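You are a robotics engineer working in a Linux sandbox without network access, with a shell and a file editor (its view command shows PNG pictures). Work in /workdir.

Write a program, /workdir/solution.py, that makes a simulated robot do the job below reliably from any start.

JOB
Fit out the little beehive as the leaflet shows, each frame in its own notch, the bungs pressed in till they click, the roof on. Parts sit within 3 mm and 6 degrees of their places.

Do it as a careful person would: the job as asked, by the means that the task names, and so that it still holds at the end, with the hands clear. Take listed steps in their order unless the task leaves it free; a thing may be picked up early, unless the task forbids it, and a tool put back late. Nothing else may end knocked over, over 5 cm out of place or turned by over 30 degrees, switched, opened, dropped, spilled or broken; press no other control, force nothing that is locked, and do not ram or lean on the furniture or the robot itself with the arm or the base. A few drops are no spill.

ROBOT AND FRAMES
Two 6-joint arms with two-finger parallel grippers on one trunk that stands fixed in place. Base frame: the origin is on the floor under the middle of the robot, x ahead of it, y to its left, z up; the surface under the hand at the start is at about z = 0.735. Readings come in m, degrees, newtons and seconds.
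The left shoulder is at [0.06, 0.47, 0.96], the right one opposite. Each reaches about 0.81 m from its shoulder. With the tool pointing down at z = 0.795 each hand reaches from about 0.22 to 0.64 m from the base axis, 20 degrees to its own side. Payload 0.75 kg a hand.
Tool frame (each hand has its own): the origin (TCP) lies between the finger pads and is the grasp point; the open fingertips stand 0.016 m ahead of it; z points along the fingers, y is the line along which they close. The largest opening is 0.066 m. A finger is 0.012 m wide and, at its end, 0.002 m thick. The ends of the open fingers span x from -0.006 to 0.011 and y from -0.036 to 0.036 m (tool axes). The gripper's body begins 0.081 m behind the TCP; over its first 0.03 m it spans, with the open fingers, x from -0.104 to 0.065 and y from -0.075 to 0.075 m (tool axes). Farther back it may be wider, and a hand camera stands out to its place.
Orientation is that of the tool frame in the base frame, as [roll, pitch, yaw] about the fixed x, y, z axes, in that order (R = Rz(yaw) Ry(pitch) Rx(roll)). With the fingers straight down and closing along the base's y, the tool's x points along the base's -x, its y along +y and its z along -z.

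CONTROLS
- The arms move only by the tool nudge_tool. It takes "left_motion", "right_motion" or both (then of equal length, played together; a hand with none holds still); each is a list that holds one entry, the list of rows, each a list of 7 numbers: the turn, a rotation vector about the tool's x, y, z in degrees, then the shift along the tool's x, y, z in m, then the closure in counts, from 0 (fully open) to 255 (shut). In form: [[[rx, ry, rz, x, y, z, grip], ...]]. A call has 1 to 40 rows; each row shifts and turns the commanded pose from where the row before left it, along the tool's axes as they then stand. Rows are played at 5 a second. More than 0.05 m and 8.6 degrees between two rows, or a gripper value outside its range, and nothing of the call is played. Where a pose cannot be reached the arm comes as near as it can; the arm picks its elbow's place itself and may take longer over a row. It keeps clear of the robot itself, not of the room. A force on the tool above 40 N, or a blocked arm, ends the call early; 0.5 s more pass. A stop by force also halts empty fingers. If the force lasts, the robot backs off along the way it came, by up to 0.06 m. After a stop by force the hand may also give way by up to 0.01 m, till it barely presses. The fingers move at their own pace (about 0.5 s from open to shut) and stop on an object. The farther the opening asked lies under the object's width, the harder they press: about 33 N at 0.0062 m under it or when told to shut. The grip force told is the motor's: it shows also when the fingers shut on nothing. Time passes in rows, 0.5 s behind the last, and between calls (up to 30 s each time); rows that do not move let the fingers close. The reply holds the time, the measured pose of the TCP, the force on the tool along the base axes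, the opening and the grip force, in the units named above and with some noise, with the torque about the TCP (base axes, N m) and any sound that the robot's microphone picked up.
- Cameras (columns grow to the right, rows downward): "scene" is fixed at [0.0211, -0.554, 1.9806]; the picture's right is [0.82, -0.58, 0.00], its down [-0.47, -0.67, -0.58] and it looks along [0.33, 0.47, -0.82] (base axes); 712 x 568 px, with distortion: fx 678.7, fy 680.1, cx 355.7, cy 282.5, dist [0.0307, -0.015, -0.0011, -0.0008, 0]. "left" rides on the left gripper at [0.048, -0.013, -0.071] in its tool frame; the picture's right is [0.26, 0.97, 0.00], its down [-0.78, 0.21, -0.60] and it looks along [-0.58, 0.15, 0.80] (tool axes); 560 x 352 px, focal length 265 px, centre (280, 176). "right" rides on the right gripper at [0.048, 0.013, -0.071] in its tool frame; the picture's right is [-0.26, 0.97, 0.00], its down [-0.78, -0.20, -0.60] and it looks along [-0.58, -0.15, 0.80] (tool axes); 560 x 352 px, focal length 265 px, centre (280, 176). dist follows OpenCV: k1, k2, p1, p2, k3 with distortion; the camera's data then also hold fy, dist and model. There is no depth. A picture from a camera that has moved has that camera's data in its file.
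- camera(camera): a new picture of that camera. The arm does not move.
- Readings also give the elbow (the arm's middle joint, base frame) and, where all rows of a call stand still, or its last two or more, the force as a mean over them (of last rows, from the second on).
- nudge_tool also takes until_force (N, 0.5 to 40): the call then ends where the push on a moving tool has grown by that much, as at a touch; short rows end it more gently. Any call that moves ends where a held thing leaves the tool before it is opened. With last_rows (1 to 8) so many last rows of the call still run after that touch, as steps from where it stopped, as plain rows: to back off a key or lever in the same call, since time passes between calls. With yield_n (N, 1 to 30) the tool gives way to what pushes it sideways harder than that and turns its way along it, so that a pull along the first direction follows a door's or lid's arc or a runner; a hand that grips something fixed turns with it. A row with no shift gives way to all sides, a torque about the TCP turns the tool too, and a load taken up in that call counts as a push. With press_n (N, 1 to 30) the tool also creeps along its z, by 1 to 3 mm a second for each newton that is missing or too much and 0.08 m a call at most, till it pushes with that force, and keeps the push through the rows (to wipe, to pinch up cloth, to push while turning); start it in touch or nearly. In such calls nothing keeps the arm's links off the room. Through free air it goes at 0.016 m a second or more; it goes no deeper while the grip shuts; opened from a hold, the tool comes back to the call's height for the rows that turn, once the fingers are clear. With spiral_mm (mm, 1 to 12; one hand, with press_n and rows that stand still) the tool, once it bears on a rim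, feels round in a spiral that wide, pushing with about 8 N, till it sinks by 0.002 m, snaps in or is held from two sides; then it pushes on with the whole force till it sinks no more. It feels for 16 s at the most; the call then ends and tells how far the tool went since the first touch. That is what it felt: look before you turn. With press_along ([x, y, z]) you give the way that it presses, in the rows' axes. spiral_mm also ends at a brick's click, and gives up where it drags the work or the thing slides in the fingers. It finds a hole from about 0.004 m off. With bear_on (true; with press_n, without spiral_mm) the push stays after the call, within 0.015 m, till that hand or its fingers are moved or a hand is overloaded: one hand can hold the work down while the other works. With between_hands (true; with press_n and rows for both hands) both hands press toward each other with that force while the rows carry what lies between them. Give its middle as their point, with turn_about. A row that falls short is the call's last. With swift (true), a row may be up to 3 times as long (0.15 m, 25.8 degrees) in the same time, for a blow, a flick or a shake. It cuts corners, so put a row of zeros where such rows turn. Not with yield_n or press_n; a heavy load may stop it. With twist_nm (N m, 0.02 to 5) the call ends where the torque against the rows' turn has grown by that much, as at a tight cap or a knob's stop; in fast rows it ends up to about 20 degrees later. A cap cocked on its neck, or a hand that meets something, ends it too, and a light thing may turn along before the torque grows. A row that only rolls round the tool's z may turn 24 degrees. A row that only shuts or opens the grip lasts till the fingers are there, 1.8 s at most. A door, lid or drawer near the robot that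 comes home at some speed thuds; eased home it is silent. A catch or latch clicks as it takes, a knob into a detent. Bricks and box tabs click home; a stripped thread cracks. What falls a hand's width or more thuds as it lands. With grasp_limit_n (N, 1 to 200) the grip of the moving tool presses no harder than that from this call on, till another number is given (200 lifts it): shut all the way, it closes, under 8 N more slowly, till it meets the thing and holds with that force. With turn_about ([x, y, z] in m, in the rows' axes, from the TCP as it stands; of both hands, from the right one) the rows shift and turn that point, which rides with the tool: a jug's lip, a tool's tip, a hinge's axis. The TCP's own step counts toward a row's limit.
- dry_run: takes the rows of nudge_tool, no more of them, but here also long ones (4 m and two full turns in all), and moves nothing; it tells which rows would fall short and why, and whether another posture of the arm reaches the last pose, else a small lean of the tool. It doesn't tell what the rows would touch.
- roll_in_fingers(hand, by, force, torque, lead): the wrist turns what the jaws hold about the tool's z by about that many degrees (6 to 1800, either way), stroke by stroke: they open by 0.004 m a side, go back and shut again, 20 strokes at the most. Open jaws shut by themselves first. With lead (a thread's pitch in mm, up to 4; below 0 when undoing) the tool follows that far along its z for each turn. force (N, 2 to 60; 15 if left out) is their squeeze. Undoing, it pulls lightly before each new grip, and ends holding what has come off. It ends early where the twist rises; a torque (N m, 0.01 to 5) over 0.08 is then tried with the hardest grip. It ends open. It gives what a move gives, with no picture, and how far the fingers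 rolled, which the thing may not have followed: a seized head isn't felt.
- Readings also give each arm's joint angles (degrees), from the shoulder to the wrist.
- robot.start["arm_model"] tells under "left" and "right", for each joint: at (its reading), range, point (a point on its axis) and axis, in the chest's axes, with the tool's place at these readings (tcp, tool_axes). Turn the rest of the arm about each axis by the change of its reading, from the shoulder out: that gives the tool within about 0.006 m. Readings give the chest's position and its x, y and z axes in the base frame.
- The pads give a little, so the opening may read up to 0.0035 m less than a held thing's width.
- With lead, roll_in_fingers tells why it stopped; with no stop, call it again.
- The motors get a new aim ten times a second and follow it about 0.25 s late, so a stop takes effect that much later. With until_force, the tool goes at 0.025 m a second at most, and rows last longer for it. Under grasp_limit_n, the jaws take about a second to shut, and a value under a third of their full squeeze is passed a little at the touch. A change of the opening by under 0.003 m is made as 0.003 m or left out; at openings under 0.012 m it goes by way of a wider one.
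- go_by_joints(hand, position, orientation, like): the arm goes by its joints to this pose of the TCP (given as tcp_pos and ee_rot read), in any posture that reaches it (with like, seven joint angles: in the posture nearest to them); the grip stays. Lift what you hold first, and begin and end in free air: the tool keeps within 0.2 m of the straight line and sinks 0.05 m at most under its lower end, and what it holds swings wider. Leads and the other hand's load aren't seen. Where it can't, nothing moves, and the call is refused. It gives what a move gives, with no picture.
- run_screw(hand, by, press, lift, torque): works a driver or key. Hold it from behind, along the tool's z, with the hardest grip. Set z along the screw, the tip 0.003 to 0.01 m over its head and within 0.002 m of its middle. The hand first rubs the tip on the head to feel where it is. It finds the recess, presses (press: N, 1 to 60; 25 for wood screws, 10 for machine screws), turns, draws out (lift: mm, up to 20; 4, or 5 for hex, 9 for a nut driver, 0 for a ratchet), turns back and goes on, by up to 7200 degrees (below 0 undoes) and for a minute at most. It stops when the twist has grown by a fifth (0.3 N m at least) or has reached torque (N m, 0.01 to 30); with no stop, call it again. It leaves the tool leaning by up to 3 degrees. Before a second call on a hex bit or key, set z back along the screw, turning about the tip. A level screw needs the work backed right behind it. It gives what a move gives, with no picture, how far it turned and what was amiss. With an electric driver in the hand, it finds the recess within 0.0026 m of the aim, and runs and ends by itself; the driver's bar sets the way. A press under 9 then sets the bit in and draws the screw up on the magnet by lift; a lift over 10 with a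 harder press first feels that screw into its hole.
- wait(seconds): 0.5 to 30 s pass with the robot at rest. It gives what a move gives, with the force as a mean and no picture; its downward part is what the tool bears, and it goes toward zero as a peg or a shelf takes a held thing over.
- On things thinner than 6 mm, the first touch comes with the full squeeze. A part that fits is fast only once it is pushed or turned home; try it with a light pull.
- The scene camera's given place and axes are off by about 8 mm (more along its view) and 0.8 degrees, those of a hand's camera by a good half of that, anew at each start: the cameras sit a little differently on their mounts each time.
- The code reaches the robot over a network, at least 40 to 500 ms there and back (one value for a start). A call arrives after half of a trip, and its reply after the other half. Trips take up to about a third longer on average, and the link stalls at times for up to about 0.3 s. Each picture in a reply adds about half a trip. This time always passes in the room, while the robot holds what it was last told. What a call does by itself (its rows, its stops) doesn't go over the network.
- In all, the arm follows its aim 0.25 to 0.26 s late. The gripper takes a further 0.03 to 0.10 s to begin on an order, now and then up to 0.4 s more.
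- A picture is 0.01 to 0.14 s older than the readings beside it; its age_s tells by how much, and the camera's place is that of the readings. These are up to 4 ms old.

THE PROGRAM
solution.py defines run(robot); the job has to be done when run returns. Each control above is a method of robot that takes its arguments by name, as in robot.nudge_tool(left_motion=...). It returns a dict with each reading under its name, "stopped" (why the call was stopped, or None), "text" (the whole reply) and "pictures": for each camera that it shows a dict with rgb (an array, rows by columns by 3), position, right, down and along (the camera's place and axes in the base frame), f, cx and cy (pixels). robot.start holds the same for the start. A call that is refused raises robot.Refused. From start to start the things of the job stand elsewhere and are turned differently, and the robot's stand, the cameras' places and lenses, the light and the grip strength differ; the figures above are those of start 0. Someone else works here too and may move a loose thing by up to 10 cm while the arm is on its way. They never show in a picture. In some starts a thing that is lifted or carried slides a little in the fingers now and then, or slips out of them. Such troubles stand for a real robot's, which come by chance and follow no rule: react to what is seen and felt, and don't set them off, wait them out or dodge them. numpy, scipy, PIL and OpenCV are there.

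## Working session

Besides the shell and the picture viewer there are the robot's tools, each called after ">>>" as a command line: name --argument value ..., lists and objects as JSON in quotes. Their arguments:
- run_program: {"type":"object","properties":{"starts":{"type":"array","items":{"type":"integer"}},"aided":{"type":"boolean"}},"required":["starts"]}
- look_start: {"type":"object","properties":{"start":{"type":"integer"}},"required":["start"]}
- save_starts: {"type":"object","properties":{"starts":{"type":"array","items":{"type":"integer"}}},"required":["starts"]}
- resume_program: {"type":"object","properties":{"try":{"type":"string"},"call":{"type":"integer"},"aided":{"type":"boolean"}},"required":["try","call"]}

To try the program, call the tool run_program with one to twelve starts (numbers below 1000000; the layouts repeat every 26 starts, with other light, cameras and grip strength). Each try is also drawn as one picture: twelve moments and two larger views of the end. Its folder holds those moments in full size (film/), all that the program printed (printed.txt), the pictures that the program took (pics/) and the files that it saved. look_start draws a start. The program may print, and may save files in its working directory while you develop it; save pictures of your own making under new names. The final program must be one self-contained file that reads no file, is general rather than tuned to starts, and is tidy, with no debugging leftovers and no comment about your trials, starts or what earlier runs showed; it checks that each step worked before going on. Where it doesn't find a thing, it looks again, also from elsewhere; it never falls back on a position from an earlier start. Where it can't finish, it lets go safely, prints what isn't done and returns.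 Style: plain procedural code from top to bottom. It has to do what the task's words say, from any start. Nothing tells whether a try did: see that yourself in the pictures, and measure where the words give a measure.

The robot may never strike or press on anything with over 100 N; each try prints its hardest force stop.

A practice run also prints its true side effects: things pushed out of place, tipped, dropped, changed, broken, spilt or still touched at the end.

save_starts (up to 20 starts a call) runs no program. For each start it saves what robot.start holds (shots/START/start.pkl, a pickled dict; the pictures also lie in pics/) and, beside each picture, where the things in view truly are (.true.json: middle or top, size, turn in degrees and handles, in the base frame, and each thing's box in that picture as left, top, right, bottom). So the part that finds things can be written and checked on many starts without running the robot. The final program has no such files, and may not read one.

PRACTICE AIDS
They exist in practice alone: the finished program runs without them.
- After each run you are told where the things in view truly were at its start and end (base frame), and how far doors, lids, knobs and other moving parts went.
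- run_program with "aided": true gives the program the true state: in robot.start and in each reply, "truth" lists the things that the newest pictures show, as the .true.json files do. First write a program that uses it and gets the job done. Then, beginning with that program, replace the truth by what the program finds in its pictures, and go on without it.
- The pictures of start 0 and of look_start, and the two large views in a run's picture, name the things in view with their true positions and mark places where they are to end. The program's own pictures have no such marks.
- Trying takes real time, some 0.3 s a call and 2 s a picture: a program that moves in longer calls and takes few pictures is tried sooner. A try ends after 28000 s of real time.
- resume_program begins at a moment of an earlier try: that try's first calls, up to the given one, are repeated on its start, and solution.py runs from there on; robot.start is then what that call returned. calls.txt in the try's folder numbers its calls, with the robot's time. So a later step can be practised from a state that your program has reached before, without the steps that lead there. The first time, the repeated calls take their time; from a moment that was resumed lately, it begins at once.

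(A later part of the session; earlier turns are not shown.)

```bash
cd /workdir && cat src/i_move.py src/j_job.py
```

```text
# ---------------------------------------------------------------- taking and putting

def pad_of(T):
    return apply(T, [PAD])[0]


def motions_of(hand, point):
    """How a point of the tool shifts and turns in the room for a degree of each joint."""
    return np.kron(np.eye(2), tool_pose(hand)[:3, :3]) @ derivative(lambda q: tool_pose(hand, q) @ shift(point), arms[hand]['q'])


def creep(robot, hand, point, move, twist):
    """Moves a point of the tool a little, mainly down, without turning back shoulder or elbow, which have much play."""
    scale = spread([0.15, 0.15, 0.4], 0.4)
    least = np.array([-np.inf, -12 * move[2], -12 * move[2], -np.inf, -np.inf, -np.inf])
    effects = np.vstack([motions_of(hand, point) / scale[:, None], np.eye(6)])
    step = lsq_linear(effects, np.r_[np.r_[move, twist] / scale, np.zeros(6)], (least, np.inf)).x
    if not send(robot, hand, [arms[hand]['command'] + step]):
        raise Trouble('the %s arm was stopped' % hand)


def hover(robot, hand, P):
    """Goes straight to P and ends with the joints' play taken up downward, so that the tool can creep down from there."""
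    for _ in range(3):
        path = straight(hand, tool_pose(hand), P, 0.008)
        higher = path - np.outer(np.linspace(0, 1, len(path) + 1)[1:], [0, 0.7, 0.7, 0, -1.4, 0])
        free = follow(robot, hand, np.clip(np.vstack([higher, (higher[-1] + path[-1]) / 2, path[-1]]), LOWEST, HIGHEST))
        error = pad_of(tool_pose(hand)) - pad_of(P)
        if not free or error[2] > 0.012:
            raise Trouble('the %s arm was held up' % hand)
        if np.hypot(*error[:2]) < 0.003 and error[2] > -0.008:
            return
        note('hover again', error * 1000)  #D


def lower(robot, hand, goal, point=PAD, mouth=0.0, snug=False):
    """Creeps down to goal, keeping a point of the tool over its place, and most slowly at the height of the mouth. Under
    a snug mouth, which guides the part, it steers gently. It stops early at a touch. Returns the height that is left."""
    arm, owed = arms[hand], 0
    while True:
        now = tool_pose(hand)
        error, twist = apply(goal - now, [point])[0], as_step(goal @ inverse(now))[3:]
        TRACE.append(np.r_[error * 1000, np.degrees(np.linalg.norm(twist)), owed * 1000, arm['force'][2]])  #D
        height, friction = -error[2], 2.1 / max(lever_of(hand, arm['q']), 0.2)
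        if height < 0.0007 or owed > 0.018 or (owed > 0.003 and arm['force'][2] > friction + 2):
            trace()  #D
            return height
        if snug and height < mouth:
            sideways, down, twist = np.clip(0.5 * error[:2], -0.0005, 0.0005), 0.003, 0 * twist
        else:
            sideways, down = np.clip(0.8 * error[:2], -0.003, 0.003), np.clip(0.3 * abs(height - mouth) + 0.0012, 0.0015, 0.004)
        down = min(down, height + 0.001)
        creep(robot, hand, point, np.r_[sideways, -down], 0.3 * twist)
        owed = max(0, owed + down + apply(tool_pose(hand) - now, [point])[0, 2])


def centre(robot, hand, goal):
    """Shifts the held part sideways till it hangs over where it is with the tool at goal. Returns how far off it stays."""
    point = things[arms[hand]['held']]['in tool'][:3, 3]
    for count in itertools.count():
        error = apply(goal - tool_pose(hand), [point])[0] * [1, 1, 0]
        note('centre', error * 1000)  #D
        if np.linalg.norm(error) < 0.0009 or count == 5:
            return np.linalg.norm(error)
        creep(robot, hand, point, 0.7 * error, np.zeros(3))


def lift(robot, hand, height):
    """Raises the tool straight up, and adds to the command while the soft joints leave it short of that height."""
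    arm, path = arms[hand], straight(hand, tool_pose(hand), shift(height * Z) @ tool_pose(hand), 0.006)
    free = follow(robot, hand, path, True)
    for _ in range(3):
        if free and (tool_pose(hand, path[-1]) - tool_pose(hand))[2, 3] > 0.004:
            note('lift short', (tool_pose(hand, path[-1]) - tool_pose(hand))[2, 3] * 1000)  #D
            free = send(robot, hand, [arm['command'] + path[-1] - arm['q']])
    if not free:
        raise Trouble('the %s arm was stopped while lifting' % hand)


def opening_for(name, P, width, gaps):
    """The widest of these openings that has room."""
    return min(next((width + gap for gap in gaps if hand_room(name, P[None], width + gap)[0] > 0.0025), width + gaps[-1]), OPEN)


def measure_held(pictures, hand):
    """Finds how the part sits in the fingers: much as before, or else flat between the pads, along which it may have slid."""
    name, tool = arms[hand]['held'], tool_pose(hand)
    thing, views = things[name], [(picture, model_of(name), screens(name)) for picture in pictures]
    slide = as_step(shift(-PAD) @ thing['in tool'] @ thing['grasp'] @ shift(PAD)) * [1, 0, 1, 0, 1, 0]
    flat = shift(PAD) @ as_pose(slide) @ inverse(thing['grasp'] @ shift(PAD))
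    fit, slid = (search(views, tool @ T, covariance(mm, degrees, inverse(T) @ shift(PAD)))
                 for T, mm, degrees in ((thing['in tool'], 1.5, [1.5, 3, 1.5]), (flat, [6, 1.5, 6], [2.5, 15, 2])))
    if 0.8 * merit(slid) > merit(fit):
        fit = slid
    note('held', name, len(pictures), 'score %.2f n %d' % (fit['score'], fit['count']), shift(-PAD) @ inverse(tool) @ fit['pose'] @ inverse(thing['in tool']) @ shift(PAD), 'width %.1f' % (arms[hand]['width'] * 1000), 'SLID' * (fit is slid))  #D
    if fit['score'] < 0.4 or arms[hand]['width'] < 0.003:
        raise Trouble('the %s is not seen in the fingers' % name)
    thing['in tool'] = likest(thing['kind'], inverse(tool) @ fit['pose'], thing['in tool'])


def take(robot, name, hand, grasp, width, lean=np.eye(4), **_):
    """Grips a part where it stands, or where the other hand holds it, and lifts it clear."""
    arm, other, thing = arms[hand], OTHER[hand], things[name]
    P = thing['pose'] @ grasp @ lean
    free_hand(robot, hand)
    arm['grip'] = opening_for(name, P, width, (0.022, 0.016, 0.012, 0.009, 0.007))
    travel(robot, hand, joints_for(hand, backed(P)))
    picture = photograph(robot, hand)
    fit = sight(picture, name)
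    note('before', name, fit, inverse(thing['pose']) @ fit['pose'], 'opening', arm['grip'])  #D
    if fit['score'] < 0.45 or fit['strain'] > 30:
        thing['pose'] = None
        raise Trouble('the %s is no longer there' % name)
    note_fit(name, fit)
    if notice_changes(picture):
        raise Trouble('something near the %s has moved' % name)
    P, height = thing['pose'] @ grasp @ lean, way_out(name)
    for _ in range(3):
        hover(robot, hand, shift(ABOVE * Z) @ P)
        if lower(robot, hand, shift(0.0005 * Z) @ P) < 0.003:
            break
        lift(robot, hand, ABOVE)
    else:
        raise Trouble('the fingers did not get down to the %s' % name)
    set_grip(robot, hand, 0)
    note('closed', arm['width'], width)  #D
    if not -0.0045 < arm['width'] - width < 0.003:
        set_grip(robot, hand, opening_for(name, P, width, (0.016, 0.012, 0.007)))
        raise Trouble('the fingers did not close on the %s' % name)
    handed = arms[other]['held']
    if handed:
        set_grip(robot, other, 0.04)
        follow(robot, other, straight(other, tool_pose(other), tool_pose(other) @ shift(-0.05 * Z), 0.008))
    arm['held'], arms[other]['held'] = name, None
    thing.update({'in tool': inverse(grasp), 'grasp': grasp, 'width': width, 'on hive': False})
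    lift(robot, hand, height)
    measure_held([photograph(robot, hand)], hand)
    sunk = pad_of(tool_pose(hand))[2] - pad_of(tool_pose(hand) @ thing['in tool'] @ grasp)[2]
    if sunk > 0.01 and height < 0.04 and not handed:
        lift(robot, hand, sunk - height)
        let_go(robot, hand)
        raise Trouble('the %s hung by the fingertips only' % name)


def watch(robot, hand, goal, base):
    """Brings the other hand's camera to where it sees from the side how the held part goes onto base, if it can."""
    other, name = OTHER[hand], arms[hand]['held']
    stages = [(model_of(name), tool @ things[name]['in tool'], tool) for tool in (tool_pose(hand), goal)]
    stages.append((model_of(base), things[base]['pose'], goal))
    coming = joints_for(hand, np.array([goal, backed(goal)]))
    q = viewpoints(other, pad_of(tool_pose(hand) + goal) / 2 - 0.02 * Z, (0.19, 0.34), (20, 55), 12000)[:600]
    q = q[clearance(other, q, OPEN, coming) > 0.02][:120]
    scores = np.ones(len(q))
    for number, camera in enumerate(tool_pose(other, q) @ arms[other]['camera']):
        for model, T, tool in stages:
            picture = dict(arms[other]['open view'], view=inverse(camera))
            picture['hidden'] = picture['hidden'] | mask_of(picture, finger_solids(arms[hand]['width']) + HAND_BODY, tool)
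            blinds = screens(name, base) + [(model_of(name), tool @ things[name]['in tool']), stages[2][:2]]
            scores[number] *= len(shown(picture, model, T, blinds))
        scores[number] *= 0.1 + (camera[:3, 2] @ goal[:3, 1]) ** 2
    note('watch', len(q), *([tool_pose(other, q[scores.argmax()]) @ arms[other]['camera']] if len(q) else []))  #D
    if scores.any():
        arms[other]['grip'] = OPEN
        travel(robot, other, q[scores.argmax()])
    return scores.any()


def base_in(picture, base):
    """The pose in which the picture shows the thing that a part is to go on, or None if it does not show well enough."""
    for _ in range(2):
        T = things[base]['pose']
        doubt = covariance(0.8, 0.25, inverse(picture['view'] @ T)) + covariance([0.7, 0.7, 0], [0, 0, 0.3])
        fit = refine([(picture, model_of(base), screens(base))], T, T, doubt, (6, 4, 3, 2, 2))
        note('base', 'score %.2f n %d strain %.1f' % (fit['score'], fit['count'], fit['strain']), inverse(T) @ fit['pose'])  #D
        if fit['count'] < 100:
            break
        if fit['score'] > 0.45:
            return fit['pose']
        follow_hive(dict(picture))
    return None


def aim(robot, hand, watched, base, seat):
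    """Looks at the held part and at the thing base that it is to go on; returns the tool's pose that seats it."""
    own = photograph(robot, hand)
    side = photograph(robot, OTHER[hand]) if watched else None
    in_side = base_in(side, base) if watched else None
    in_own = base_in(own, base) if base != 'table' else None
    if watched and in_side is None and in_own is None:
        done.discard(base)
        raise Trouble('the %s is not seen where it was' % base)
    T = things[base]['pose'] if in_own is None else in_own
    if in_side is None:
        measure_held([own], hand)
    else:
        side['view'] = side['view'] @ in_side @ inverse(T)
        measure_held([side] if in_own is None else [side, own], hand)
    return T @ seat @ inverse(things[arms[hand]['held']]['in tool'])


def heights_over(hand, goal):
    """How far the held part's corners are above where they are with the tool at goal."""
    thing = things[arms[hand]['held']]
    return apply(tool_pose(hand) - goal, apply(thing['in tool'], corners_of(thing['kind'])))[:, 2]


def back_off(robot, hand):
    P = tool_pose(hand)
    path = np.concatenate([between(P, shift(0.012 * Z) @ P, 3), between(shift(0.012 * Z) @ P, backed(P), 4)])
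    follow(robot, hand, np.clip(joints_for(hand, path), LOWEST, HIGHEST), True)


def let_go(robot, hand):
    """Opens the fingers as far as there is room and draws the hand back."""
    arm, P = arms[hand], tool_pose(hand)
    name = arm['held']
    thing = things[name]
    thing.update(pose=P @ thing['in tool'], last=P @ thing['in tool'], doubt=covariance([2, 2, 5], 3))
    set_grip(robot, hand, opening_for(name, shift(-0.002 * Z) @ P, thing['width'], (0.012, 0.009, 0.007, 0.005, 0.004)))
    arm['held'] = None
    back_off(robot, hand)


def way_in(hand, place):
    """With the present grip: the cost of putting the held part in a place, its seat there, and the height to let it go at."""
    name = arms[hand]['held']
    thing = things[name]
    _, q, cost = putting(hand, name, place, inverse(thing['in tool'])[None], np.array([thing['width']]), 0)
    cost += np.abs(q - arms[hand]['q']).sum(-1) / 500
    drop, like, _ = np.unravel_index(cost.argmin(), cost.shape)
    return cost.min(), place['pose'] @ likenesses(thing['kind'])[like], place['drops'][drop]


def put(robot, hand, place):
    """Carries the held part to a place, lowers it through one narrow mouth after the other, and lets it go."""
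    name, base, gates = arms[hand]['held'], place['base'], list(place['gates'])
    thing, front = things[name], -place['lead'] * berth_pose(place)[:3, 0]
    _, seat, _ = way_in(hand, place)
    goal = things[base]['pose'] @ seat @ inverse(thing['in tool'])
    free_hand(robot, hand)
    travel(robot, hand, joints_for(hand, shift((gates[0] + ABOVE) * Z + front) @ goal))
    watched = base != 'table' and watch(robot, hand, goal, base)
    for attempt in range(6):
        goal = aim(robot, hand, watched, base, seat)
        cost, _, drop = way_in(hand, place)
        if not np.isfinite(cost):
            raise Trouble('the %s has slid in the fingers' % name)
        goal = shift(random.normal(size=3) * [1, 1, 0] * 0.0003 * max(attempt - 1, 0)) @ goal
        hover(robot, hand, shift((gates[0] + 0.012) * Z + 0.1 * front) @ goal)
        while gates:
            end = gates[0] - 0.008 if gates[1:] else drop or -0.002
            leading = apply(thing['in tool'], [(place['gates'][0] - gates[0]) * Z])[0]
            lower(robot, hand, shift(end * Z) @ goal, leading, gates[0] - 0.002 - end, not (gates[1:] or place['loose']))
            goal = aim(robot, hand, watched, base, seat)
            heights = heights_over(hand, goal)
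            note('gate', gates[0], 'end', end, 'heights %.1f %.1f' % (heights.min() * 1000, heights.max() * 1000), inverse(goal @ thing['in tool']) @ tool_pose(hand) @ thing['in tool'])  #D
            if heights.max() > max(end, 0) + np.clip((gates[0] - end) / 2, 0.003, 0.005):
                break
            if place['loose'] and not gates[1:] and centre(robot, hand, goal) > 0.0014 + 0.0002 * attempt:
                break
            del gates[0]
        else:
            note('seated', name, 'drop', drop, 'attempt', attempt)  #D
            let_go(robot, hand)
            return thing.update({'pose': things[base]['pose'] @ seat, 'on hive': base != 'table'})
        if place['loose']:
            gates = list(place['gates'])
        lift(robot, hand, max(0.008, gates[0] + 0.008 - heights.min()))
    raise Trouble('the %s does not go into its place' % name)


def hand_over(robot, hand, home):
    """Passes the held part to the other hand for a better grip, and tells whether a way to do so was found."""
    name, plan = arms[hand]['held'], plan_hand_over(hand, home)
    if plan:
        free_hand(robot, hand)
        travel(robot, hand, plan[0])
        measure_held([photograph(robot, hand)], hand)
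        things[name].update(pose=tool_pose(hand) @ things[name]['in tool'], doubt=covariance(2, 2))
        take(robot, name, OTHER[hand], *plan[1:])
    return bool(plan)


def clicks():
    return sum('snap' in sound or 'click' in sound for sound in sounds)


def press(robot, hand, spot, force):
    """Comes down on the tool's pose spot and pushes, by steps, till something clicks or this force is reached.
    Returns the height of the first touch."""
    arm, heard = arms[hand], clicks()
    hover(robot, hand, shift(0.018 * Z) @ spot)
    height, start = lower(robot, hand, spot), tool_pose(hand)
    for _ in range(14):
        now, motions = tool_pose(hand), motions_of(hand, PAD)
        error, twist = pad_of(start) - pad_of(now), as_step(start @ inverse(now))[3:]
        push = -3 * motions[2] * np.degrees(1) ** 2 / STIFFNESS
        free = send(robot, hand, [arm['command'] + push + np.linalg.solve(motions, np.r_[0.3 * error[:2], 0, 0.4 * twist])])
        if not free or clicks() > heard or arm['force'][2] > force or np.linalg.norm(arm['force']) > 33:
            break
    note('press', force, arm['force'], sounds[-1], 'height %.1f' % (height * 1000))  #D
    lift(robot, hand, 0.025)
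    return height


def press_home(robot, name, home):
    """Presses a bung in with the fingertips, on either side in turn, as it goes in askew. It is home once it has
    clicked, or if after an earlier pressing it is fully down from the first touch on."""
    G, widths, _ = grasps_of('bung')
    options = [(hand, *putting(hand, name, home, G, widths, 0.6)) for hand in HANDS]
    hand, P, _, cost = min(options, key=lambda option: option[3].min())
    P = P.reshape(-1, 4, 4)[cost.argmin()]
    tip = min(apply(P, FINGER_POINTS * [1, 0, 1]), key=lambda point: point[2])
    top = berth_pose(home)[:3, 3] + corners_of('bung')[:, 2].max() * Z
    spots = itertools.cycle([shift(top - tip + side * np.cross(Z, P[:3, 1])) @ P for side in (0.006, -0.006)])
    free_hand(robot, hand)
    arms[hand]['grip'] = 0.012
    travel(robot, hand, joints_for(hand, backed(shift(top - tip) @ P)))
    heights = []
    for force in (13, 24, 27, 30, 30, 30, 30, 30):
        if not clicks():
            heights.append(press(robot, hand, next(spots), force))
    if not clicks() and (max(heights) > 0.0015 or not things[name].get('pressed')):
        things[name].update(pose=None, pressed=True)
        raise Trouble('the %s does not click in' % name)
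    for _ in range(2):
        press(robot, hand, next(spots), 21)
    sounds.clear()


# ---------------------------------------------------------------- the job

efforts = collections.Counter()


def is_home(name, home):
    """Whether a part sits in its place, below which it cannot sink. A bung only has to stand in its hole, and it may be
    well askew as long as pressing has not been tried."""
    kind = things[name]['kind']
    offsets = inverse(berth_pose(home)) @ things[name]['pose'] @ likenesses(kind, 1)
    miss = apply(offsets[0], [middle_of(kind)])[0] - middle_of(kind)
    aside, angle = np.hypot(*miss[:2]), apart(np.eye(4), offsets)[1].min()
    if np.linalg.norm(miss) < 0.02: note('MISS', name, miss * 1000, angle)  #D
    if kind == 'bung':
        return abs(miss[2]) < 0.01 and max(aside / 0.004, angle / 17) < (1 if things[name].get('pressed') else 1.7)
    allowed = 0.0025 if kind in ('crown', 'roof') else 0.003
    return np.hypot(aside, 0.85 * max(miss[2], 0)) < allowed and miss[2] > -0.007 and angle < 5


def holder():
    return next((hand for hand, arm in arms.items() if arm['held']), None)


def handiest(hand, places):
    """The place that suits the present grip best, or None if it allows none of them."""
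    costs = [way_in(hand, place)[0] for place in places]
    return places[np.argmin(costs)] if np.isfinite(costs).any() else None


def set_down(robot, hand, planned, home):
    """Puts the held part in the planned place if its grip allows, or else finds another place or another grip for it."""
    name = arms[hand]['held']
    place = (planned and handiest(hand, [planned])) or handiest(hand, [home]) or handiest(hand, spare_places(name))
    if place:
        put(robot, hand, place)
    elif not hand_over(robot, hand, home):
        lay_aside(robot, hand)


def lay_aside(robot, hand):
    """Lowers the held part by feel onto a free spot of the table, in whatever way the grip allows, and lets it go."""
    name = arms[hand]['held']
    steady, hanging = [R for R, _ in RESTS[things[name]['kind']][:2]], [ON_HEAD @ things[name]['in tool'][:3, :3]]
    place = handiest(hand, table_places(name, steady)) or handiest(hand, table_places(name, hanging))
    if place is None:
        raise Trouble('the %s cannot be put down with this grip' % name)
    goal = things['table']['pose'] @ way_in(hand, place)[1] @ inverse(things[name]['in tool'])
    note('LAY ASIDE', name, goal)  #D
    free_hand(robot, hand)
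    travel(robot, hand, joints_for(hand, shift(0.03 * Z) @ goal))
    hover(robot, hand, shift(0.018 * Z) @ goal)
    lower(robot, hand, shift(-0.002 * Z) @ goal)
    let_go(robot, hand)


def recover(robot):
    """After a step that went wrong: notes a part that has slipped out, and draws the hands back from what they are near."""
    note_readings(robot.wait(seconds=1))
    for hand in sorted(HANDS, key=lambda hand: hand == holder()):
        arm, name = arms[hand], arms[hand]['held']
        if name:
            T = tool_pose(hand) @ things[name]['in tool']
            things[name].update(pose=T, last=T)
            if arm['width'] < 0.003:
                print('The %s slipped out of the fingers.' % name)
                things[name]['pose'] = arm['held'] = None
        for _ in range(7):
            if clearance(hand, arm['q'][None])[0] > 0.012:
                break
            if joint_room(joints_for(hand, shift(0.02 * Z) @ tool_pose(hand))) > 0:
                lift(robot, hand, 0.02)
            else:
                follow(robot, hand, eased(arm['q'], raised(hand, arm['q'], 0.02), hand), True)


def persist(robot, work, tries):
    """Does a piece of work, taking it up again after each trouble, and tells whether it came to its end."""
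    for number in range(tries):
        try:
            if number:
                recover(robot)
            work(robot)
            return True
        except (Trouble, ValueError, robot.Refused) as trouble:
            print('Trying again: %s.' % trouble)
            note('TROUBLE', trouble)  #D
    return False


def advance(robot, name, home):
    """Makes the next move with a part, and tells whether the part is seen to be in its place."""
    planned = None
    if not holder():
        confirm(robot, name)
        if things[name]['on hive'] and not is_home(name, home):
            confirm(robot, name)
        if is_home(name, home):
            if things[name]['kind'] == 'bung':
                press_home(robot, name, home)
            return True
        move = plan_move(name, home)
        planned = move['place']
        take(robot, name, **move)
    set_down(robot, holder(), planned, home)
    return False


def get_ready(robot):
    for hand in HANDS:
        park(robot, hand)
    picture = find_hive(robot)
    for hand in HANDS:
        calibrate_arm(robot, hand)
        park(robot, hand)
    for name, kind, _ in sum(leaflet(), []):
        put_thing(name, kind, None)
    survey(robot, picture)


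def withdraw(robot):
    """Lays aside what a hand still holds and takes both hands clear."""
    if holder():
        recover(robot)
    if holder():
        lay_aside(robot, holder())
    for hand in HANDS:
        park(robot, hand)


def parts_left():
    """The parts yet to be fitted, with their places, in the leaflet's order. Within a step, one that has given much
    trouble waits till the others are out of its way."""
    return [(name, home) for parts in leaflet() for name, _, home in sorted(parts, key=lambda part: efforts[part[0]] // 10)
            if name not in done]


def fit_out(robot):
    """Fits one part after the other. Much trouble with one casts doubt on the crown board, which lies loose; the bungs
    that are in go along with it."""
    while parts_left():
        for name, kind, home in sum(leaflet(), []):
            if kind == 'bung' and name in done:
                things[name]['pose'] = berth_pose(home) if home['base'] in done else None
        name, home = parts_left()[0]
        efforts[name] += 1
        if efforts[name] > 30:
            return
        if efforts[name] % 10 == 0 or (holder() and arms[holder()]['held'] != name):
            done.discard('crown board')
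            withdraw(robot)
        elif advance(robot, name, home):
            done.add(name)
            checkpoint()  #D


def run(robot):
    start_arms(robot)
    if persist(robot, get_ready, 3):
        checkpoint()  #D
        persist(robot, fit_out, 60)
    persist(robot, withdraw, 3)
    left = [name for name, _ in parts_left()]
    print('Not done: %s.' % ', '.join(left) if left else 'The hive is fitted out.')
```

```bash
cd /workdir && cat src/g_find.py
```

```text
# ---------------------------------------------------------------- finding the parts

# Hue, how far it may be off, least and most saturation. Pale colours take on any hue under a camera's cast.
TINTS = {'red': (3, 13, 0.38, 1), 'yellow': (52, 11, 0.25, 1), 'brown': (17, 15, 0.22, 1), 'green': (122, 38, 0.14, 1),
         'teal': (0, 180, 0, 0.6), 'wood': (43, 19, 0.04, 0.8), 'white': (0, 180, 0, 0.22), 'metal': (0, 180, 0, 0.26),
         'black': (0, 180, 0, 0.3)}
FRAMES = ('honey', 'foundation', 'brood')
UPRIGHT, ON_FACE, ON_SIDE, ON_HEAD = np.eye(3), turn(1, 90), turn(0, 90), turn(0, 180)
# The ways in which a part can lie, each with the turn about the upright after which it looks the same.
RESTS = {'block': [(UPRIGHT, 180), (ON_FACE, 360), (ON_SIDE, 360), (ON_HEAD, 180)],
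         'landing': [(UPRIGHT, 360)],
         'bung': [(UPRIGHT, 1), (ON_FACE, 360), (ON_HEAD, 1), (turn(0, 35), 360)],
         'crown': [(UPRIGHT, 180)], 'roof': [(UPRIGHT, 180)],
         **{kind: [(UPRIGHT, 180)] + [(turn(0, tilt), 360) for tilt in (90, 20, 43, 66, 108)]
            for kind in (*FRAMES, 'excluder', 'feeder')}}


def odd_rests(kind):
    """Ways in which a part may lie that has fallen against something, not quite the same ones each time."""
    tilts = np.array([13, 27, 44, 64, 90]) * random.uniform(0.88, 1.12)
    rests = [turn(0, tilt) @ turn(2, way) for tilt in tilts for way in range(0, RESTS[kind][0][1], 45)]
    return [(R, 360) for R in rests + [ON_HEAD]]


def likenesses(kind, gap=15):
    """The turns after which a part looks the same."""
    return pose(turn(2, np.arange(0, 360, {'landing': 360, 'bung': gap}.get(kind, 180))))


def likest(kind, T, other):
    """Of the poses in which a part looks as it does at T, the one that is turned most like the other."""
    poses = T @ likenesses(kind, 1)
    return poses[apart(other, poses)[1].argmin()]


def corners_of(kind):
    return np.vstack([corners for _, corners in SOLIDS[kind]]) / 1000


def middle_of(kind):
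    return MODELS[kind]['outline'].mean(0)


def resting(kind, R, spots):
    """Poses of a part that is turned by R and lies with its middle over these spots of the ground."""
    offset = -R @ middle_of(kind)
    offset[2] = -(corners_of(kind) @ R[2]).min()
    return pose(R, spots + offset)


def ground(places, *but):
    """The highest points of the standing things over these places."""
    spots, eye = np.c_[places[:, :2], np.full(len(places), 0.6)], np.array([0.5, 0, 60])
    shares = []
    for name in standing('clutter', *but):
        back = inverse(things[name]['pose'])
        shares.append(free_share(model_of(name), apply(back, [eye])[0], apply(back, spots)))
    return np.c_[places[:, :2], 60 - 59.4 * np.min(shares, 0)]


def spots_around(centre, reach, gap, *but):
    """Spots of the ground within both arms' field, and those right under the centre, where a part may have been caught."""
    x, y = np.meshgrid(np.arange(0.19, 0.78, gap), np.arange(-0.64, 0.64, gap))
    near = np.hypot(x - centre[0], y - centre[1]) < reach
    spots = ground(np.c_[x[near], y[near]], *but)
    under = list(itertools.product((-0.004, 0, 0.004), (-0.004, 0, 0.004), np.arange(0.015, BOARD_TOP - centre[2], -0.005)))
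    spots = np.vstack([spots, centre + np.reshape(under, (-1, 3))])
    return spots[spots[:, 2] < BOARD_TOP + 0.15]


def spots_in_hive(centre):
    """Spots at all heights in the open hive, near the centre: a part may hang there by its rim."""
    grid = itertools.product(range(-54, 55, 6), range(-114, 115, 6), range(28, 125, 6))
    spots = apply(things['hive']['pose'], np.array(list(grid)) / 1000)
    spots = spots[np.linalg.norm((spots - centre)[:, :2], axis=1) < 0.06]
    return spots[spots[:, 2] > ground(spots, *(set(things) - {'hive', 'crown board'}))[:, 2]]


def in_sight(picture, points):
    local = apply(picture['view'], points)
    return (local[..., 2] > 0.02) & ~pixel_values(picture['hidden'], project(picture, local), True)


def colours_at(picture, points):
    return pixel_values(picture['hsv'], project(picture, apply(picture['view'], points)), -1)


def tinted(colours, kind, leeway=1):
    """Which of the colours suit the part's first solid; bright ones may be washed out, and black takes on a cast."""
    (usual, span, least, most), (hue, saturation, value) = TINTS[SOLIDS[kind][0][0]], colours.T
    saturation = np.minimum(saturation / np.clip((275 - value) / 60, 0.4, 1), 1)
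    if SOLIDS[kind][0][0] == 'black':
        saturation = saturation * np.clip(value / 150, 0.3, 1)
    off = np.abs((hue - usual + 180) % 360 - 180)
    return (off <= span * leeway) & (saturation >= least / leeway) & (saturation <= most * leeway)


def core_of(kind, T):
    """Points inside the part's first solid."""
    corners = SOLIDS[kind][0][1]
    return apply(T, (corners.min(0) + np.ptp(corners, axis=0) * list(itertools.product((0.2, 0.5, 0.8), repeat=3))) / 1000)


def core_colours(pictures, kind, T, blinds):
    """The colours in which the pictures show the part's first solid."""
    points = core_of(kind, T)
    return np.vstack([colours_at(picture, points)[in_sight(picture, points) & unscreened(eye_of(picture), points, blinds)]
                      for picture in pictures])


def mean_of(values):
    return values.sum() / max(len(values), 1)


def guesses(picture, kind, rest, period, spots, leeway):
    """Poses of a part that rests in this way over these spots, as the picture's colours and edges suggest, with their scores."""
    core, propped = SOLIDS[kind][0][1].mean(0) / 1000, 0.006 * Z * (0.01 < abs(rest[2, 2]) < 0.99)
    spots, model, found = spots[in_sight(picture, spots + Z * middle_of(kind)[2])] + propped, MODELS[kind], []
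    for yaw in np.arange(0, period, min(15, 0.9 / np.ptp(corners_of(kind), axis=0).max())):
        poses = resting(kind, turn(2, yaw) @ rest, spots)
        if rest is not ON_HEAD:
            poses = poses[tinted(colours_at(picture, apply(poses, [core])[:, 0]), kind, leeway)]
        if len(poses):
            index = shown(picture, model, poses[len(poses) // 2], in_view=False)
            poses = poses[np.argsort(-rough_scores(picture, model, poses, index[::len(index) // 16 + 1], 3))[:150]]
            found += zip(rough_scores(picture, model, poses, index, 2), poses)
    return distinct(found, 4)


def distinct(scored, count):
    """The best of the scored poses, no two of them alike."""
    kept = []
    for score, T in sorted(scored, key=lambda one: -one[0])[:600]:
        if len(kept) < count and all(np.linalg.norm(T[:3, 3] - U[:3, 3]) > 0.012 or np.trace(T[:3, :3].T @ U[:3, :3]) < 2.8
                                     for _, U in kept):
            kept.append((score, T))
    return kept


def note_fit(name, fit):
    """Notes where a part lies, not sunk into what it lies on."""
    points = apply(fit['pose'], model_of(name)['points'])
    sunk = min(room_around(points[None], 0, standing('table', 'board'))[0], 0)
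    over = np.abs(points.mean(0) - things['hive']['pose'][:3, 3])[:2].max() < 0.13
    things[name]['on hive'] = bool(over and points[:, 2].min() > BOARD_TOP + 0.008)
    things[name].update(pose=shift(-sunk * Z) @ fit['pose'], doubt=fit['doubt'], last=fit['pose'], searches=0)


def lying_fits(name, pictures, rests, spots, count, keep):
    """Fits of a part that lies somewhere over these spots, in its colour and in no other thing's place. With each
    search that was in vain, the colour may be farther off."""
    kind, blinds, starts, fits = things[name]['kind'], screens(name), [], []
    leeway = 1 + things[name].get('searches', 0) / 2
    for rest, period in rests:
        found = [guess for picture in pictures for guess in guesses(picture, kind, rest, period, spots, leeway)]
        starts += distinct(found, count if rest is UPRIGHT else count // 2)
    for _, T in starts:
        views = [(picture, MODELS[kind], blinds) for picture in pictures if in_sight(picture, apply(T, corners_of(kind))).any()]
        doubt = covariance([5, 5, 4], [8, 8, 12], shift(middle_of(kind)) @ pose(T[:3, :3].T))
        fit = search(views, T, doubt, 1 + 1000 * keep, keep)
        room = room_around(apply(fit['pose'], MODELS[kind]['points'])[None], 0, (name, 'clutter'))[0]
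        buried = np.mean(room_around(core_of(kind, fit['pose'])[:, None], 0, (name, 'clutter')) < -0.001)
        suiting = mean_of(tinted(core_colours(pictures, kind, fit['pose'], blinds), kind, leeway))
        if abs(room) < 0.006 and buried < 0.2 and suiting > 0.35:
            fits.append(fit)
    return fits


def spot_part(name, pictures, centre, reach, fallen=False, least=0.55):
    """Looks for a part in the pictures, within reach of centre, and tells whether it was found."""
    kind, spots = things[name]['kind'], spots_around(centre, reach, 0.006, name)
    fits = lying_fits(name, pictures, RESTS[kind], spots, 24, 0)
    if fallen:
        fits += lying_fits(name, pictures, odd_rests(kind), np.vstack([spots, spots_in_hive(centre)]), 8, 0)
    if fits:
        T = max(fits, key=merit)['pose']
        spots = spots_around(apply(T, [middle_of(kind)])[0], 0.02, 0.003, name)
        fits += lying_fits(name, pictures, RESTS[kind] + [(T[:3, :3], 1)], spots, 4, 2)
    fits = [fit for fit in fits if fit['score'] > least and fit['count'] > 80]
    if fits:
        fit = max(fits, key=merit)
        note_fit(name, dict(fit, pose=likest(kind, fit['pose'], things[name].get('last', fit['pose']))))
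    note('spot', name, len(pictures), 'ODD' * fallen, *([max(fits, key=merit)] if fits else ['NOT FOUND']))  #D
    return bool(fits)


def spot_held_frames(robot, pictures):
    """Finds the frames and the excluder that stand in the holders of the parts board, and tells them apart by their
    colours in the hands' pictures. Even in glare, the brood frame's bar is the darkest."""
    board = things['board']['pose']
    stands = [('honey', 'frame holder', board @ shift([0.078, y, 0])) for y in 0.187 + 0.052 * np.arange(5)]
    stands.append(('excluder', 'excluder holder', board @ shift([-0.1, -0.185, 0])))
    for number, (_, holder, T) in enumerate(stands):
        put_thing('holder %d' % number, holder, T)
    pictures = pictures + look_over(robot, np.vstack([core_of(usual, T) for usual, _, T in stands[:-1]]), [], 2)
    close, found = [picture for picture in pictures if 'q' in picture], []
    for usual, _, T in stands:
        blinds, options = screens() + [(MODELS[other], U) for other, _, U in stands if U is not T], {}
        colours = core_colours(close, usual, T, blinds)
        for kind in FRAMES if usual in FRAMES else [usual]:
            views = [(picture, MODELS[kind], blinds) for picture in pictures]
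            fit = refine(views, T, T, covariance([2, 2, 1], 1.5), (5, 5, 3, 2, 2))
            options[kind] = 3 + mean_of(tinted(colours, kind) + (kind == 'brood') * (200 - colours[:, 2]) / 50), fit
        note('holder', *['%s %.2f %.2f' % (kind, share - 3, fit['score']) for kind, (share, fit) in options.items()])  #D
        if max(fit['score'] for _, fit in options.values()) > 0.5:
            found.append(options)
    names = missing()
    shares = [[options.get(things[name]['kind'], [0])[0] for name in names] for options in found]
    for row, column in zip(*linear_sum_assignment(np.reshape(shares, (-1, len(names))), maximize=True)):
        note_fit(names[column], found[row][things[names[column]]['kind']][1])


def free_hand(robot, hand):
    """Gets the other arm out of this one's way."""
    if not arms[OTHER[hand]]['held']:
        park(robot, OTHER[hand])


def seen_from(picture, points, blinds):
    eye = eye_of(picture)
    seen = in_sight(picture, points) & (np.linalg.norm(points - eye, axis=1) < 0.42)
    seen[seen] = unscreened(eye, points[seen], blinds)
    return seen


def look_over(robot, points, pictures, count, distances=(0.24, 0.33)):
    """Adds pictures, from different sides, of those of the points that the pictures so far show least."""
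    blinds, views = screens(), []
    for hand in HANDS:
        q = viewpoints(hand, points[random.integers(len(points), size=2500)], distances, (50, 85))
        q = q[tool_pose(hand, q)[:, 2, 3] > BOARD_TOP + 0.125][:200]
        for one in q[room_around(*arm_points(hand, q, OPEN)) > 0.02][:120]:
            picture = dict(arms[hand]['open view'], view=inverse(tool_pose(hand, one) @ arms[hand]['camera']))
            views.append((hand, one, seen_from(picture, points, blinds), eye_of(picture)))
    if not views:
        return pictures
    times_seen = sum((seen_from(picture, points, blinds) for picture in pictures if 'q' in picture), np.zeros(len(points)))
    wanted, chosen = 0.3 ** times_seen, []
    seen, eyes = (np.array([view[k] for view in views]) for k in (2, 3))
    worth = np.array([1 - np.abs(q - arms[hand]['q']).sum() / 3000 for hand, q, _, _ in views])
    for _ in range(count):
        best = np.argmax(seen @ wanted * worth)
        chosen.append(views[best][:2])
        wanted, worth = wanted * 0.3 ** seen[best], worth * np.clip(np.linalg.norm(eyes - eyes[best], axis=1) / 0.15, 0.4, 1)
    for hand, q in sorted(chosen, key=lambda view: (view[0], view[1][5])):
        free_hand(robot, hand)
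        arms[hand]['grip'] = OPEN
        travel(robot, hand, q)
        pictures = pictures + [photograph(robot, hand)]
    return pictures


def missing():
    """The parts yet to be fitted whose place is not known, the largest first."""
    order = ('roof', 'feeder', 'crown', *FRAMES, 'excluder', 'landing', 'block', 'bung')
    return [name for kind in order for name, thing in things.items()
            if thing['kind'] == kind and thing['pose'] is None and name not in done]


def survey(robot, picture):
    """Looks over the whole table and finds the parts."""
    centre = things['hive']['pose'][:3, 3] - 0.1 * X
    spots = spots_around(centre, 0.52, 0.03)
    spots = spots[spots[:, 2] < BOARD_TOP + 0.005]
    pictures = look_over(robot, spots + 0.02 * Z, [picture], 8)
    spot_held_frames(robot, pictures)
    for count in (0, 4, 4):
        if missing():
            pictures = look_over(robot, spots + 0.01 * Z, pictures, count)
        for name in missing():
            spot_part(name, pictures, centre, 1)
    del things['clutter']


def look_for(robot, name):
    """Looks for a part anew, near its last place first, and tells whether it was found."""
    centre, pictures = things[name].get('last', things['hive']['pose'])[:3, 3], []
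    for reach, count, *manner in ((0.14, 2, False, 0.7), (0.14, 2, True), (0.3, 4, True), (1, 8, False)):
        spots = spots_around(centre, reach, reach ** 0.5 / 25)
        pictures = look_over(robot, spots + 0.015 * Z, pictures, count)
        if spot_part(name, pictures, centre, reach, *manner):
            return True
    return False


def sight(picture, name):
    """Fits a standing thing to one more picture."""
    thing = things[name]
    doubt = thing.get('doubt', 0) + covariance(1.2, 0.8, shift(middle_of(thing['kind'])))
    return search([(picture, model_of(name), screens(name))], thing['pose'], doubt, 500, 2)


def notice_changes(picture):
    """Forgets the places of the parts that the picture should show but does not, and tells whether there are any."""
    known = len(standing())
    for name in standing():
        thing = things[name]
        if 'last' in thing and not thing['on hive'] and np.linalg.norm(thing['pose'][:3, 3] - eye_of(picture)) < 0.4:
            whole = len(shown(picture, model_of(name), thing['pose'], in_view=False))
            visible = len(shown(picture, model_of(name), thing['pose'], screens(name)))
            if visible > max(25, 0.6 * whole) and sight(picture, name)['score'] < 0.35:
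                note('GONE', name, sight(picture, name))  #D
                thing['pose'] = None
    return len(standing()) < known


def follow_hive(picture):
    """Notes where the hive has got to if it was pushed, and sets the picture's view right by it."""
    T = things['hive']['pose']
    views, wobble = [(picture, MODELS['hive'], screens('hive'))], covariance(0.8, 0.2, inverse(picture['view'] @ T))
    for mm, degrees, tries in ((2, 1, 500), (50, 12, 40000)):
        push = covariance([mm, mm, 0], [0, 0, degrees])
        fit = search(views, T, push + wobble, tries)
        note('hive', mm, 'score %.2f n %d' % (fit['score'], fit['count']), inverse(T) @ fit['pose'])  #D
        if fit['count'] < 150:
            return
        if fit['score'] > 0.55:
            moved = T @ as_pose(push @ np.linalg.solve(push + wobble, as_step(inverse(T) @ fit['pose'])))
            if np.abs(apply(moved - T, corners_of('hive'))).max() > 0.0012:
                note('HIVE MOVED', inverse(T) @ moved)  #D
                for name in standing():
                    if name == 'hive' or things[name].get('on hive'):
                        things[name]['pose'] = moved @ inverse(T) @ things[name]['pose']
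            picture['view'] = picture['view'] @ fit['pose'] @ inverse(things['hive']['pose'])
            return


def confirm(robot, name):
    """Makes sure of a part's place, and of those of its neighbours."""
    thing = things[name]
    if thing['pose'] is not None:
        points = [apply(things[one]['pose'], model_of(one)['points'] + 4 * model_of(one)['outward'])
                  for one in [name] + ['hive'] * thing['on hive']]
        points = np.vstack([some[::len(some) // 60 + 1] for some in points])
        for picture in look_over(robot, points, [], 1, (0.17, 0.26)):
            if thing['on hive']:
                follow_hive(picture)
            fit = sight(picture, name)
            note('confirm', name, fit)  #D
            if fit['score'] > 0.45 and fit['strain'] < 30:
                note_fit(name, fit)
                notice_changes(picture)
            else:
                thing['pose'] = None
    for other in missing():
        searches = things[other].get('searches', 0)
        if searches < (3 if other == name else 1) and not look_for(robot, other):
            things[other]['searches'] = searches + 1
    if thing['pose'] is None:
        raise Trouble('the %s was not found' % name)
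```

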